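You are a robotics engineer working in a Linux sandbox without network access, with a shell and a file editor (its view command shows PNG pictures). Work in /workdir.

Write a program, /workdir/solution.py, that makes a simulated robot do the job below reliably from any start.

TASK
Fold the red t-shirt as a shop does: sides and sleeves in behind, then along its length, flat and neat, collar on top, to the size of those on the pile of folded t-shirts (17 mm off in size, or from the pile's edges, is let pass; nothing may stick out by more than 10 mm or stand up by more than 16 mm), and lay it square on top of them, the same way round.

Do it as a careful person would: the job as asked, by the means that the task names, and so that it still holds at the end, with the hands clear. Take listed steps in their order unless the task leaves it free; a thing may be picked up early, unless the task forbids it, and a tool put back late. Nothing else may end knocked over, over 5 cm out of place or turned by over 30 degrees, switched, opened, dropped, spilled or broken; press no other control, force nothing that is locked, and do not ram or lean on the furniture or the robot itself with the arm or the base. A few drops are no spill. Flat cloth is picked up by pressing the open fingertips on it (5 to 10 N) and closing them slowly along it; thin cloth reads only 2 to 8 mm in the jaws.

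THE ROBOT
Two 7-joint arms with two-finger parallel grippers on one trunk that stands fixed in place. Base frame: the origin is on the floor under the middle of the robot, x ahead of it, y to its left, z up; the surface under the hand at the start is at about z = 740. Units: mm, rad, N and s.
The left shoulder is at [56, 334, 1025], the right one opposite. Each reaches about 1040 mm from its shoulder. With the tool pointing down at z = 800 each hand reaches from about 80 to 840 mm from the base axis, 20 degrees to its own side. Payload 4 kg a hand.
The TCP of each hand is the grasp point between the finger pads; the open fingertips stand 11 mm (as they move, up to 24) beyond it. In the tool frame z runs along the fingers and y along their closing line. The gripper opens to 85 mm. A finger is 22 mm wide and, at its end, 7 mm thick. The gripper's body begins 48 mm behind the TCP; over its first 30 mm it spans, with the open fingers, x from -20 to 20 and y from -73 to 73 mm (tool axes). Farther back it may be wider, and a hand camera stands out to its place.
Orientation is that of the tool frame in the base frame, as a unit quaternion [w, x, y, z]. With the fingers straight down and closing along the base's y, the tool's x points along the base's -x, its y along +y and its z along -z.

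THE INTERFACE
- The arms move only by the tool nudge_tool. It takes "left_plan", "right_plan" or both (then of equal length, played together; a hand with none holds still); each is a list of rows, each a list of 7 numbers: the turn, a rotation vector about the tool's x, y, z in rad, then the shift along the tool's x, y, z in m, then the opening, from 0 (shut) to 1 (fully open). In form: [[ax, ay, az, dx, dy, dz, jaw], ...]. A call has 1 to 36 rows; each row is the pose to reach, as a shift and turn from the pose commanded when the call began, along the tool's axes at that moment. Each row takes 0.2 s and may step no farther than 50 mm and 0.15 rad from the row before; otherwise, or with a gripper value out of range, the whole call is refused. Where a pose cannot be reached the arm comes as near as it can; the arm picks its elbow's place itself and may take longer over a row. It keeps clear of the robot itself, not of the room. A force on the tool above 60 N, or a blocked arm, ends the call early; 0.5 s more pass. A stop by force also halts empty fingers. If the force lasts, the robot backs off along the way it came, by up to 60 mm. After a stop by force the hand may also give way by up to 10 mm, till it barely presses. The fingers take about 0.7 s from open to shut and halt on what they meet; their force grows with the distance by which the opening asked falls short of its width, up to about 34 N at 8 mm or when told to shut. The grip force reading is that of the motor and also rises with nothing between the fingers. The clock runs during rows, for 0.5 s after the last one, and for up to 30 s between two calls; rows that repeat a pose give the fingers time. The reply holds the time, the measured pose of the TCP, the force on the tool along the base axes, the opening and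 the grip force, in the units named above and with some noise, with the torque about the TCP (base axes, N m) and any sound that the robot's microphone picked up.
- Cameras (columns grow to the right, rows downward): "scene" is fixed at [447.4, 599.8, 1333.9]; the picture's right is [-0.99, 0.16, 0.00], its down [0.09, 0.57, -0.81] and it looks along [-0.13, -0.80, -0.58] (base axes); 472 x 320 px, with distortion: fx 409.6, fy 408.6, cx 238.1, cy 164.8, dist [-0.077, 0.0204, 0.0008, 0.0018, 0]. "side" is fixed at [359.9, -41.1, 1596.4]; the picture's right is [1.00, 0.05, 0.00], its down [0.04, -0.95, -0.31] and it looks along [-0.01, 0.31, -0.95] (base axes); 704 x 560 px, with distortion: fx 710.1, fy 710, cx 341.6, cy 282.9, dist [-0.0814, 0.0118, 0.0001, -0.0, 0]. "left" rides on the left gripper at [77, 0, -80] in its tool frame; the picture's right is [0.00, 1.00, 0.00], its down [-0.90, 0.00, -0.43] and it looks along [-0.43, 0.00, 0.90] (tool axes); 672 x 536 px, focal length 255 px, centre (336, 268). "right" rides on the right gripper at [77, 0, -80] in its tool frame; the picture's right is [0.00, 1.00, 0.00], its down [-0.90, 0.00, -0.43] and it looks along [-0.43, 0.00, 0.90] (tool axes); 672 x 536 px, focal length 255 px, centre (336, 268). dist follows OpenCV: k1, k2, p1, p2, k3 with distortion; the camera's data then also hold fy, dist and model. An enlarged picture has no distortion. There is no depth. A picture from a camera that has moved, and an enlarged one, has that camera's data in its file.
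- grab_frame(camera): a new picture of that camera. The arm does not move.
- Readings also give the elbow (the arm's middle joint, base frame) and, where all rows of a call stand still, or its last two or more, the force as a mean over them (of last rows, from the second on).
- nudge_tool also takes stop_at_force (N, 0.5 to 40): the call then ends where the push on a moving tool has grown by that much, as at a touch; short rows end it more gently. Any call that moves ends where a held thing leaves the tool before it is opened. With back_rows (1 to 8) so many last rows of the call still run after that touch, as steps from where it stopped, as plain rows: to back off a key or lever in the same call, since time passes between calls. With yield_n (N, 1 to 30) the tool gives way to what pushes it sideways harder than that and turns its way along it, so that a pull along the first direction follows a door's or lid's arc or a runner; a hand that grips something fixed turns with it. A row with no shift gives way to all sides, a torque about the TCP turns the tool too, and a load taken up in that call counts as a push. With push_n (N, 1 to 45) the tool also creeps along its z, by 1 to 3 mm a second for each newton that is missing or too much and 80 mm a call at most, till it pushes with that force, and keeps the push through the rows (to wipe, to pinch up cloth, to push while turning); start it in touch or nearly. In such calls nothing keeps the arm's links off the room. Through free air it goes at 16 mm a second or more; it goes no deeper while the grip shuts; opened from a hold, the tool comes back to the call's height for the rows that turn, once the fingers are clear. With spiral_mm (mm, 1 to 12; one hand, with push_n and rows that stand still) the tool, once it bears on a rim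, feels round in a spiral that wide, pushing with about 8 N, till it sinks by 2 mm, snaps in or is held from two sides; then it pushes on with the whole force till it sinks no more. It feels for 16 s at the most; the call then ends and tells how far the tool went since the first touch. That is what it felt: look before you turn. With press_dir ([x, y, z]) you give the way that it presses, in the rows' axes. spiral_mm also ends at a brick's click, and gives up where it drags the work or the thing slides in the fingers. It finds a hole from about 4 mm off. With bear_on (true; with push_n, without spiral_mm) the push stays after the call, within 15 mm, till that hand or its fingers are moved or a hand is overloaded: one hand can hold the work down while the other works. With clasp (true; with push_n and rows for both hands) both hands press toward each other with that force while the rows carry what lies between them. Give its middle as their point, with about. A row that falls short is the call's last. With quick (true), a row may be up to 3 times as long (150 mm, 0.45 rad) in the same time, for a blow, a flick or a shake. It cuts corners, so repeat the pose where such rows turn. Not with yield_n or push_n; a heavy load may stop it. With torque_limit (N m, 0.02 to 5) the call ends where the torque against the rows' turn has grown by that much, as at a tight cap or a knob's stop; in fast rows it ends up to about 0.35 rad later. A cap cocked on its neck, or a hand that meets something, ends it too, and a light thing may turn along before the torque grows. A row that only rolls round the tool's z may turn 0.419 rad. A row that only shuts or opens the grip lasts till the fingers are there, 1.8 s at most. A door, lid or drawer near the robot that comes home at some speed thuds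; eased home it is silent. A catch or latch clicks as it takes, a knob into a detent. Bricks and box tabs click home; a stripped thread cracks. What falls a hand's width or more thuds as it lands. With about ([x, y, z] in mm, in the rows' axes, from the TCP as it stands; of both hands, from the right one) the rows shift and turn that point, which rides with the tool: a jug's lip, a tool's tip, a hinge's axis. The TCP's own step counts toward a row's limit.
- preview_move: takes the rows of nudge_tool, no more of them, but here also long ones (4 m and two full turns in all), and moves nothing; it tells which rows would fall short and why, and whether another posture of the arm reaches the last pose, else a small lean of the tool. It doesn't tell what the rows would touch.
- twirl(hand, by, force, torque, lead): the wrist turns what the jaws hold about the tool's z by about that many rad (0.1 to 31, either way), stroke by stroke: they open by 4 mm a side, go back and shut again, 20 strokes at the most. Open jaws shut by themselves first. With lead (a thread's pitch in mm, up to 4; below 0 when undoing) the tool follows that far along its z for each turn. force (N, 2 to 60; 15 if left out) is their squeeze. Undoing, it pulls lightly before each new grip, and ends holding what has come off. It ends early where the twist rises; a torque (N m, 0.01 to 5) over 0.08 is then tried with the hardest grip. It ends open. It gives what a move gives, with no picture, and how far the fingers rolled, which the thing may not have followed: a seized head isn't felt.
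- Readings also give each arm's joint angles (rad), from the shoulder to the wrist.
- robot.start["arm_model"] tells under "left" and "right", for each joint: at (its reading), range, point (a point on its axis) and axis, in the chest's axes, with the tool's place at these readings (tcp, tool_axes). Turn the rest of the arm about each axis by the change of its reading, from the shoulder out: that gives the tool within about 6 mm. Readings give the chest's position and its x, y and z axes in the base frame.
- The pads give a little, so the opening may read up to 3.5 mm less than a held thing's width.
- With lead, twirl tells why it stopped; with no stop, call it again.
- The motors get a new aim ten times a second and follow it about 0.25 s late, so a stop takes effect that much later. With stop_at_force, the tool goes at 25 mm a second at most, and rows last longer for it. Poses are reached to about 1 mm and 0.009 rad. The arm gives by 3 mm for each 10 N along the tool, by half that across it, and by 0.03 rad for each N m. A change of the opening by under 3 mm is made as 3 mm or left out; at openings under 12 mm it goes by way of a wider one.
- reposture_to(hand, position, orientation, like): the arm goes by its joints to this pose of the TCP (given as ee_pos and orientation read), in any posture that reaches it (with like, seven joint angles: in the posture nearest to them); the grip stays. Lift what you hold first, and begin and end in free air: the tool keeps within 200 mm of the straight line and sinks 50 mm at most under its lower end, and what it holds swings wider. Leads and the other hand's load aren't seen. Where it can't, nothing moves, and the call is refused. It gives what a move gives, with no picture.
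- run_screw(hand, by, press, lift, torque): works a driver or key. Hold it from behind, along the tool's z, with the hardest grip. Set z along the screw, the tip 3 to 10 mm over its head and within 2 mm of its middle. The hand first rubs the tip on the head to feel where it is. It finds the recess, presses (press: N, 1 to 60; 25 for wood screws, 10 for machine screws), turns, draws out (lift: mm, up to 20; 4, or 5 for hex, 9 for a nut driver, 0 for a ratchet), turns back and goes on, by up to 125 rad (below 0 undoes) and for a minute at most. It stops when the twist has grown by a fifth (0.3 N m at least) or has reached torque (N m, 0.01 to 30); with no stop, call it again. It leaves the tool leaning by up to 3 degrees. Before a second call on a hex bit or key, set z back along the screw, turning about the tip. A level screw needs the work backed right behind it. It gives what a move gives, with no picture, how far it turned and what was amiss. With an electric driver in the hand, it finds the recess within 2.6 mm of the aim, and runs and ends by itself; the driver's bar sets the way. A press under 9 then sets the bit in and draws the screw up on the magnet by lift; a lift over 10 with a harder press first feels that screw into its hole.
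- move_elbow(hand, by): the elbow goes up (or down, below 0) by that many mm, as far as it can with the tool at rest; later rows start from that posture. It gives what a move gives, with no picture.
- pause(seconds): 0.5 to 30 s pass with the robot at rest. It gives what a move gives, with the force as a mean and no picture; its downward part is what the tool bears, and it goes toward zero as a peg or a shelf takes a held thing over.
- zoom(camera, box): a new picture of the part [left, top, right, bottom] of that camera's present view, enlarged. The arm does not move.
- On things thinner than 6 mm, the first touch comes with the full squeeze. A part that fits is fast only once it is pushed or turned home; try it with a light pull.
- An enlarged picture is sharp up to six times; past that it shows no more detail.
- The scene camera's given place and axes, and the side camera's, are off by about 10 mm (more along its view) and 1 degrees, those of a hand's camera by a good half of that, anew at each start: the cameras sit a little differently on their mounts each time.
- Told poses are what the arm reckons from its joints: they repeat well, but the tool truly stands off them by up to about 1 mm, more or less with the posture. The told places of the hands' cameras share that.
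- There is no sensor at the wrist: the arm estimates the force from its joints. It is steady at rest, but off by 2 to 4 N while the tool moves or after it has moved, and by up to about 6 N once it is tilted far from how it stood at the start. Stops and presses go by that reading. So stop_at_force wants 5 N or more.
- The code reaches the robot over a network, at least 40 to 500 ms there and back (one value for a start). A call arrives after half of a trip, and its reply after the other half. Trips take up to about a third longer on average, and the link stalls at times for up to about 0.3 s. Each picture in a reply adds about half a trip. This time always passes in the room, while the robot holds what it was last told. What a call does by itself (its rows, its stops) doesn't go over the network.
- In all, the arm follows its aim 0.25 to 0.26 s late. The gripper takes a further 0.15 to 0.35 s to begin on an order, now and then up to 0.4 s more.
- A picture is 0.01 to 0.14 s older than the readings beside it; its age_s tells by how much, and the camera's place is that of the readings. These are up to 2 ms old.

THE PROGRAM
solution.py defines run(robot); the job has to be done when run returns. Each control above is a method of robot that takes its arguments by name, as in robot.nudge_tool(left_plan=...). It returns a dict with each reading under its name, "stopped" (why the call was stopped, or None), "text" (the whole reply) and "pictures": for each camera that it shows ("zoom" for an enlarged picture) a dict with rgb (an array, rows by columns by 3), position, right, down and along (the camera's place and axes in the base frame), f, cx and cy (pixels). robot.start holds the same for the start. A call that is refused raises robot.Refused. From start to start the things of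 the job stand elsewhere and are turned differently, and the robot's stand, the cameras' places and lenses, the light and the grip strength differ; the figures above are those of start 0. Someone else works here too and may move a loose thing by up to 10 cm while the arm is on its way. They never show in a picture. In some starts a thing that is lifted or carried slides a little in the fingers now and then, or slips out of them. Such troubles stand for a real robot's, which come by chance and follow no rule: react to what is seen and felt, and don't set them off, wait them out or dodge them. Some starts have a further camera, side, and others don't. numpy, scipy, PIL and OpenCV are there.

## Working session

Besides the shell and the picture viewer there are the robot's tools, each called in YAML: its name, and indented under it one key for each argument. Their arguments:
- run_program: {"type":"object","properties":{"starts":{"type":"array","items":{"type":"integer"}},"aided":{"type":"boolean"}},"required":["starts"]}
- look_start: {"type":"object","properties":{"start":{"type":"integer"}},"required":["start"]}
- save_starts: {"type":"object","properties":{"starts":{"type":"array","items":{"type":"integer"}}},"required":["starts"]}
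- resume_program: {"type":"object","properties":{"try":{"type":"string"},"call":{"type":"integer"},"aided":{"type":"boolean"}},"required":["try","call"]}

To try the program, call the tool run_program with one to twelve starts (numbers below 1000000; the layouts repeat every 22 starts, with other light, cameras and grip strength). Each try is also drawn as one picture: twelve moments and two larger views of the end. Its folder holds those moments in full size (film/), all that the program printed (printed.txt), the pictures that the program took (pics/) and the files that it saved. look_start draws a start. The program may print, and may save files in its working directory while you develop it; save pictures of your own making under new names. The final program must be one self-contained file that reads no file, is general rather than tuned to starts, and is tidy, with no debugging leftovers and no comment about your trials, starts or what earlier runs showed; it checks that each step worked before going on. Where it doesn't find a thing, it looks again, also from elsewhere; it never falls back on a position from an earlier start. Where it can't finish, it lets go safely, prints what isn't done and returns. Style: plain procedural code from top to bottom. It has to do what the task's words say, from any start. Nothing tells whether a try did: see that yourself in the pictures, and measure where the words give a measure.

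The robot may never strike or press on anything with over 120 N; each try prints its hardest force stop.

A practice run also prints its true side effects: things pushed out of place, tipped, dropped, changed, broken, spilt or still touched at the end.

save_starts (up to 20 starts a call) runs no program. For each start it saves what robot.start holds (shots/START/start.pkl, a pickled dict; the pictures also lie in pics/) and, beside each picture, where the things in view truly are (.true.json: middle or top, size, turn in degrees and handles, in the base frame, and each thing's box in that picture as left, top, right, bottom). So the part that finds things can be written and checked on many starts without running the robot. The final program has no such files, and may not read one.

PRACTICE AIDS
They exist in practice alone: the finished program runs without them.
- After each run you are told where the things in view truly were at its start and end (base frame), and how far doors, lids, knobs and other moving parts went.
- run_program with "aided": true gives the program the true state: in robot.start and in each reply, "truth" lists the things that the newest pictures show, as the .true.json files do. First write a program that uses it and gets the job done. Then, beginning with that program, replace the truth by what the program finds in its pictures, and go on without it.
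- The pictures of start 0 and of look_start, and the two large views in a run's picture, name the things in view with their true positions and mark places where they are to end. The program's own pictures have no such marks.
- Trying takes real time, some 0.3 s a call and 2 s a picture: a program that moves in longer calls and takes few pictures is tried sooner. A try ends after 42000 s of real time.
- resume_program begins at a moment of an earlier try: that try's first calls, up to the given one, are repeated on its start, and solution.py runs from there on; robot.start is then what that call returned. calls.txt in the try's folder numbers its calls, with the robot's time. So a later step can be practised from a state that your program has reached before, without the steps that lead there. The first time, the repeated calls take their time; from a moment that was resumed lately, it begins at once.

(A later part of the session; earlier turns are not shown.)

View /workdir/tmp/m.jpg

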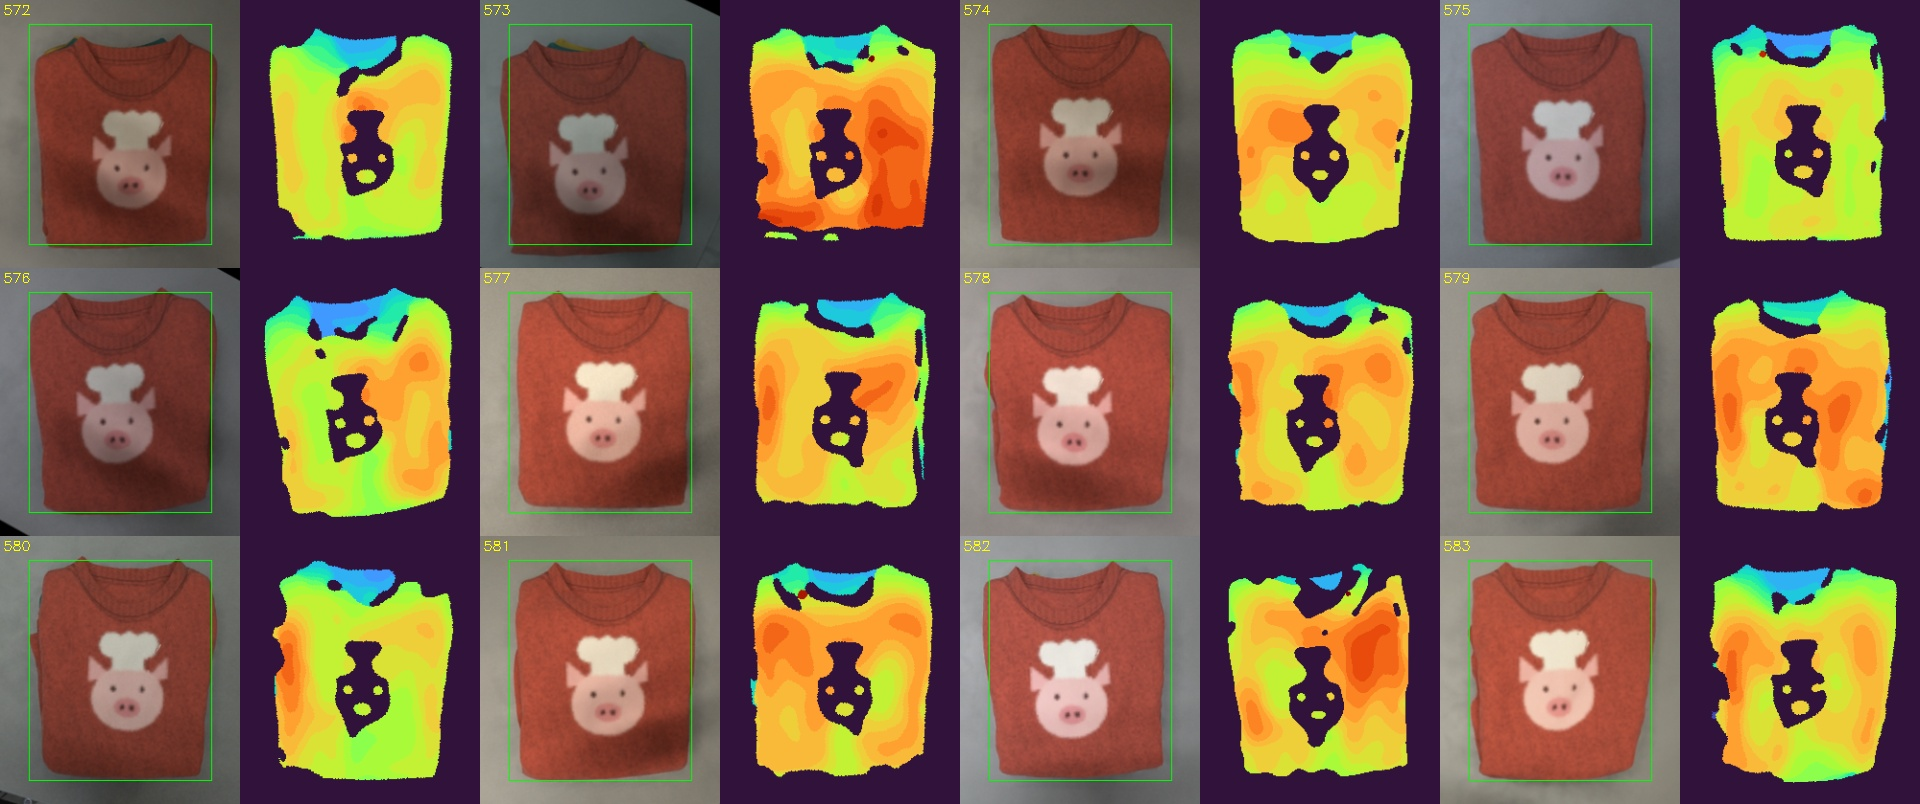

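View /workdir/runs/059_start573/film.png

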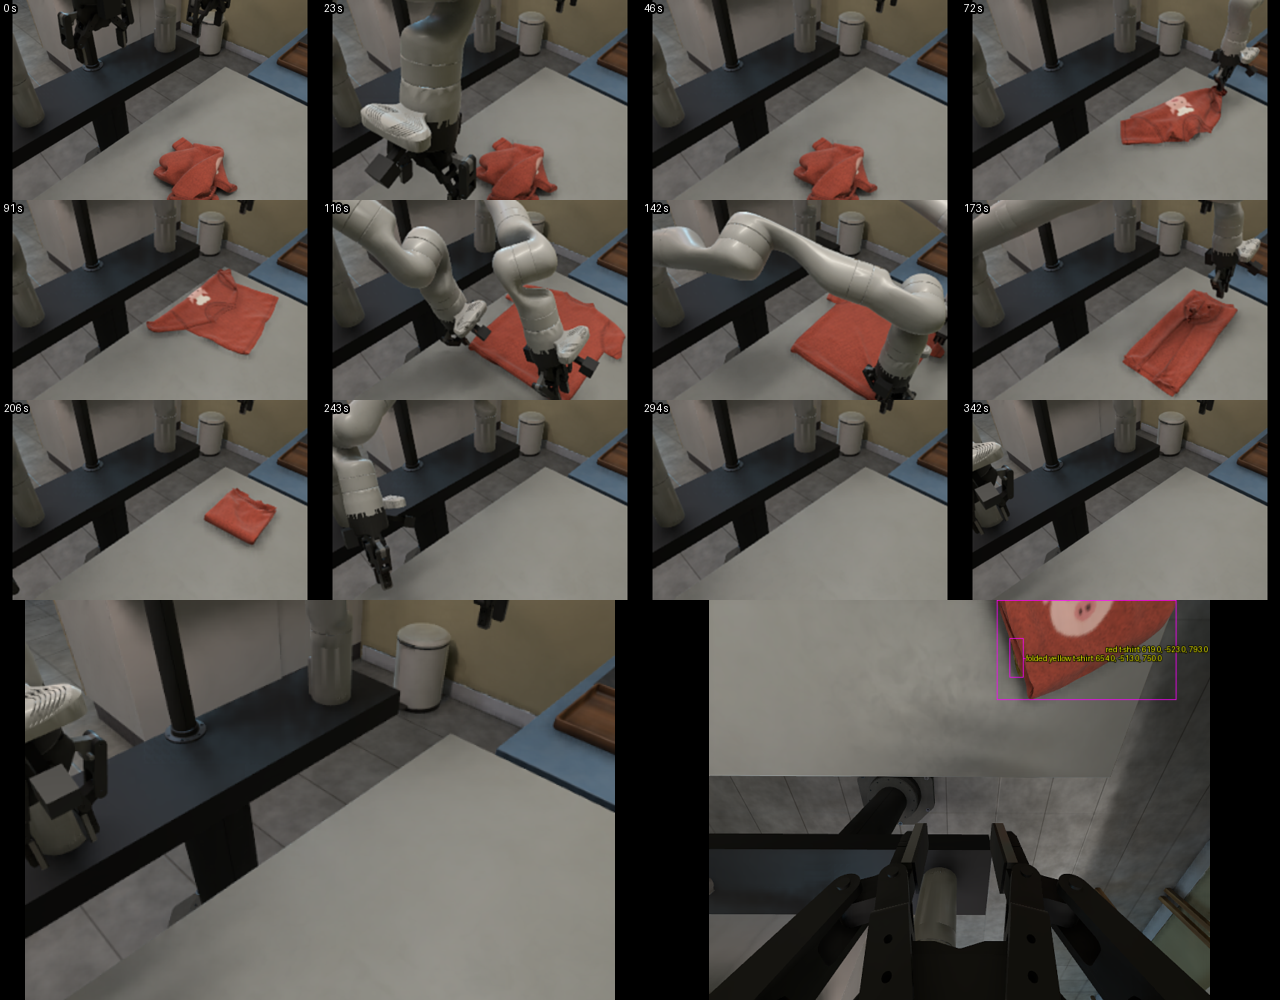

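```bash
cd /workdir && python3 -m py_compile solution.py && echo compiled; grep -nE "^\s*(import|from) " solution.py; echo ---; grep -nEi "open\(|pickle|imwrite|imread|np\.(load|save)|truth|debug|TODO|trial|start [0-9]|layout|os\.|environ|sleep" solution.py; echo ---; grep -n "print(" solution.py; echo ---; python3 -m pyflakes solution.py 2>&1 | head; echo ---; sed -n 1,60p solution.py; echo ...; tail -n 110 solution.py
```

```text
compiled
2:import re
3:from contextlib import suppress
4:from types import SimpleNamespace
6:import cv2
7:import numpy as np
8:from scipy.optimize import least_squares
9:from scipy.spatial import cKDTree
10:from scipy.spatial.transform import Rotation
---
---
934:            print("Taking hold anew:", setback)
1221:        print("Not right yet:", fault)
1232:        print(f"Not done: the red shirt isn't folded on the pile as it should be: {fault}" if fault
1237:        print("Not done:", setback)
---
python3.13: No module named pyflakes
---
"""Spread the red t-shirt out, fold it as a shop does and lay it on the pile."""
import re
from contextlib import suppress
from types import SimpleNamespace

import cv2
import numpy as np
from scipy.optimize import least_squares
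from scipy.spatial import cKDTree
from scipy.spatial.transform import Rotation

TABLE_Z = 740.0
HANDS = ("left", "right")
SIDE = {"left": 1, "right": -1}
SHOULDER = {hand: np.array([58.0, 332.0 * SIDE[hand], 1025.0]) for hand in HANDS}
UPPER_ARM, FOREARM = 421.0, 314.0
WRIST_TO_TIP, TCP_TO_TIP = 334.0, 24.0
FINGER_WIDTH, FINGER_THICKNESS = 22.0, 7.0
WRIST_ROLL = 165.0
# Outermost points of a hand, in its tool frame from the fingertips.
HAND_HULL = np.array([[100, 25, -100], [100, -25, -100], [-85, 25, -100], [-85, -25, -100],
                      [0, 68, -65], [0, -68, -65], [0, 0, -340.0]])

# The pile's top, the mean height of its rounded face, and how much wider than it is a shirt looks.
PILE_HEIGHT, PILE_FACE, ROUNDING = 42.0, 35.0, 3.0
# The flat shirt as (distance down from the neck, distance across from its middle).
SHIRT_LENGTH, BODY_HALF = 433.0, 157.0
HALF_SHIRT = np.array([[14, 0], [11, 28], [0, 52], [12, 60], [36, 125], [100, 249], [186, 199],
                       [174, BODY_HALF], [SHIRT_LENGTH, BODY_HALF]])
FLAT_SHIRT = np.vstack([HALF_SHIRT * [1, -1], HALF_SHIRT[:0:-1]])
SLEEVE_LEVEL, SHOULDER_HOLD = 125.0, 108.0
LAY_ANGLE = -85.0
# How the hands take the hanging packet down onto the pile: (ahead of its middle, over its top, their slant).
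DESCENT = ((140, 262, 9), (140, 232, 9), (47, 145, 12), (-42, 45, 21), (-87, 14, 27))
# The most that the left hand may slant sideways as it sets the packet down; more splays the packet.
LAST_SLANT = 36
ATTEMPTS = 5
UP = FINGERS = (0, 0, 1)
UPRIGHT = ((0, 0), (0, 0))
# Cloth that the bend of a fold and the pinch take up.
FOLD_ALLOWANCE, LENGTH_ALLOWANCE = 16.0, 12.0
# How much wider the folded shirt gets while it hangs, and how much narrower its hidden half is made.
SPREAD, TAPER = 16.0, 4.0

# A way point is [x, y, height of the fingertips over the table, yaw, lean x, lean y, jaw].
XY, HEIGHT, YAW, LEAN, JAW = slice(0, 2), 2, 3, slice(4, 6), 6

world = SimpleNamespace()


class Setback(Exception):
    """A step did not work; the hands let go and the shirt is looked at afresh."""


# ---------------------------------------------------------------- geometry

def unit(vector):
    return np.asarray(vector, float) / max(np.linalg.norm(vector), 1e-9)


...
    grid = [[ahead, out * (-1) ** row] for row, ahead in enumerate((0, 40, 75, -45, -90)) for out in (-62, 0, 62)]
    pat(pile.middle + grid @ pile.axes, pile.angle, PILE_HEIGHT)
    packet = find_packet(pile.middle, pile.angle, PILE_HEIGHT)
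    if overhangs(packet)[0] < 7:
        return packet
    behind = pile.size[0] / 2 - 0.6 * inset + FINGER_WIDTH / 2
    push_in([[-behind, -50], [-behind, 50]], -40 * pile.axes[0], 0.5)
    return find_packet(pile.middle, pile.angle, PILE_HEIGHT)


def fault_of(packet):
    """What is amiss with the packet on the pile as seen from above, or None."""
    pile = world.pile
    if packet.printed < 2500:
        return "its front isn't on top"
    if abs(packet.size - pile.size).max() > 14:
        return f"it measures {packet.size.round()} mm, the pile {pile.size.round()}"
    if overhangs(packet).max() > 10 or overhangs(packet).min() < -11 or packet.pile_showing:
        return "it doesn't lie square on the pile"
    for axis, sign in ((1, 1), (1, -1), (0, -1)):
        edge = np.median([reach_at(packet.local, axis, sign, at) for at in range(-70, 71, 10)])
        if packet.size[axis] / 2 - edge > 9:
            return "a part of it sticks out"
    beside_collar = (abs(packet.local[:, 1]) > 75) | (packet.local[:, 0] < 0)
    if cv2.blur(packet.rim, (1, 13))[beside_collar, 6:16].max() > 0.115:
        return "a lower layer shows beside the top one"
    if cv2.blur(np.minimum(packet.face, 0.1), (3, 101))[50:-50].max() > 0.065:
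        return "a pleat runs down its front"
    return None


def settle():
    """Tidy the packet on the pile; gives what is still amiss with it, or None."""
    pile = world.pile
    packet = find_packet(pile.middle, pile.angle, PILE_HEIGHT)
    if abs(packet.size - pile.size).max() > 48 or np.linalg.norm(packet.middle - pile.middle) > 30:
        return "it came apart on the way to the pile"
    for inset in (19, 23):
        packet = tidy_up(inset)
        if fault_of(packet) is None:
            break
    for _ in range(3):
        bump = bump_on(packet)
        if bump is None:
            return fault_of(packet)
        pat(bump + np.outer((0, -22, 22), pile.axes[0]), pile.angle, PILE_HEIGHT)
        packet = find_packet(pile.middle, pile.angle, PILE_HEIGHT)
    return "a part of it stands up"


def lay_on_pile(packet):
    """Lay the packet on the pile, sliding that nearer first if both hands can't reach it."""
    find_pile(world.pile.middle)
    pile = world.pile
    if descent_onto(pile.middle) is None:
        way = toward(pile.angle + 90 + np.clip(15 - pile.angle, -22, 22))
        shift = way * next((far for far in range(80, 400, 20) if descent_onto(pile.middle + (far - 70) * way)), 400)
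        world.pile_home = pile.middle if world.pile_home is None else world.pile_home
        slide_pile(pile.middle, shift)
        find_pile(pile.middle + shift)
    carry_packet(find_packet(packet.middle, packet.angle))


def slide_pile_home():
    """Slide the pile back to where it was found; it is seen by whichever shirt shows more."""
    def top_in(*view):
        tops = filter(None, (pile_in(*view), red_shirt(*view, PILE_HEIGHT)))
        return max(tops, key=lambda top: cv2.contourArea(top.outline.astype(np.float32)), default=None)

    middle = world.pile.middle
    for _ in range(3):
        with suppress(Setback):
            slide_pile(middle, world.pile_home - middle)
        middle = find(top_in, world.pile_home, 180, PILE_HEIGHT, "the pile").outline.mean(0)
        if np.linalg.norm(middle - world.pile_home) < 35:
            return
    raise Setback("the pile isn't back in its place")


# ---------------------------------------------------------------- the job

def fold_and_stack():
    """Try the whole job a few times over; gives what was amiss the last time, or None."""
    for _ in range(ATTEMPTS):
        try:
            lay_on_pile(fold_length(fold_sides(spread_out())))
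            fault = settle()
        except (Setback, world.robot.Refused) as setback:
            fault = str(setback)
            let_go()
        if fault is None:
            break
        print("Not right yet:", fault)
    return fault


def run(robot):
    world.robot, world.reading = robot, robot.start
    world.at = {hand: measured_waypoint(hand, 0, 1.0) for hand in HANDS}
    world.correction, world.far, world.left, world.pile_home = np.zeros(6), np.inf, np.inf, None
    try:
        survey()
        fault = fold_and_stack()
        print(f"Not done: the red shirt isn't folded on the pile as it should be: {fault}" if fault
              else "The red shirt lies folded on the pile.")
        if world.pile_home is not None:
            slide_pile_home()
    except (Setback, robot.Refused) as setback:
        print("Not done:", setback)
    stand_back(HANDS)
```

```bash
cd /workdir && for d in runs/058_* runs/059_*; do echo "$d: $(tr '\n' '|' < $d/printed.txt)"; done; echo; head -n 5 runs/059_start573/calls.txt; grep -il -E "slip|left the tool|leaves|thud" runs/05[89]_*/calls.txt
```

```text
runs/058_start540: The red shirt lies folded on the pile.|
runs/058_start541: The red shirt lies folded on the pile.|
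runs/058_start542: The red shirt lies folded on the pile.|
runs/058_start543: The red shirt lies folded on the pile.|
runs/058_start544: The red shirt lies folded on the pile.|
runs/058_start545: The red shirt lies folded on the pile.|
runs/058_start546: The red shirt lies folded on the pile.|
runs/058_start547: The red shirt lies folded on the pile.|
runs/058_start548: The red shirt lies folded on the pile.|
runs/058_start549: The red shirt lies folded on the pile.|
runs/058_start551: The red shirt lies folded on the pile.|
runs/058_start554: The red shirt lies folded on the pile.|
runs/059_start572: The red shirt lies folded on the pile.|
runs/059_start573: The red shirt lies folded on the pile.|
runs/059_start574: The red shirt lies folded on the pile.|
runs/059_start575: The red shirt lies folded on the pile.|
runs/059_start576: The red shirt lies folded on the pile.|
runs/059_start577: The red shirt lies folded on the pile.|
runs/059_start578: The red shirt lies folded on the pile.|
runs/059_start579: The red shirt lies folded on the pile.|
runs/059_start580: The red shirt lies folded on the pile.|
runs/059_start581: Not right yet: a pleat runs down its front|The red shirt lies folded on the pile.|
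runs/059_start582: The red shirt lies folded on the pile.|
runs/059_start583: Not right yet: it doesn't lie square on the pile|The red shirt lies folded on the pile.|

1 7.5 s reposture_to
2 15.2 s reposture_to
3 17.4 s nudge_tool
4 17.6 s zoom
5 19.9 s nudge_tool
```

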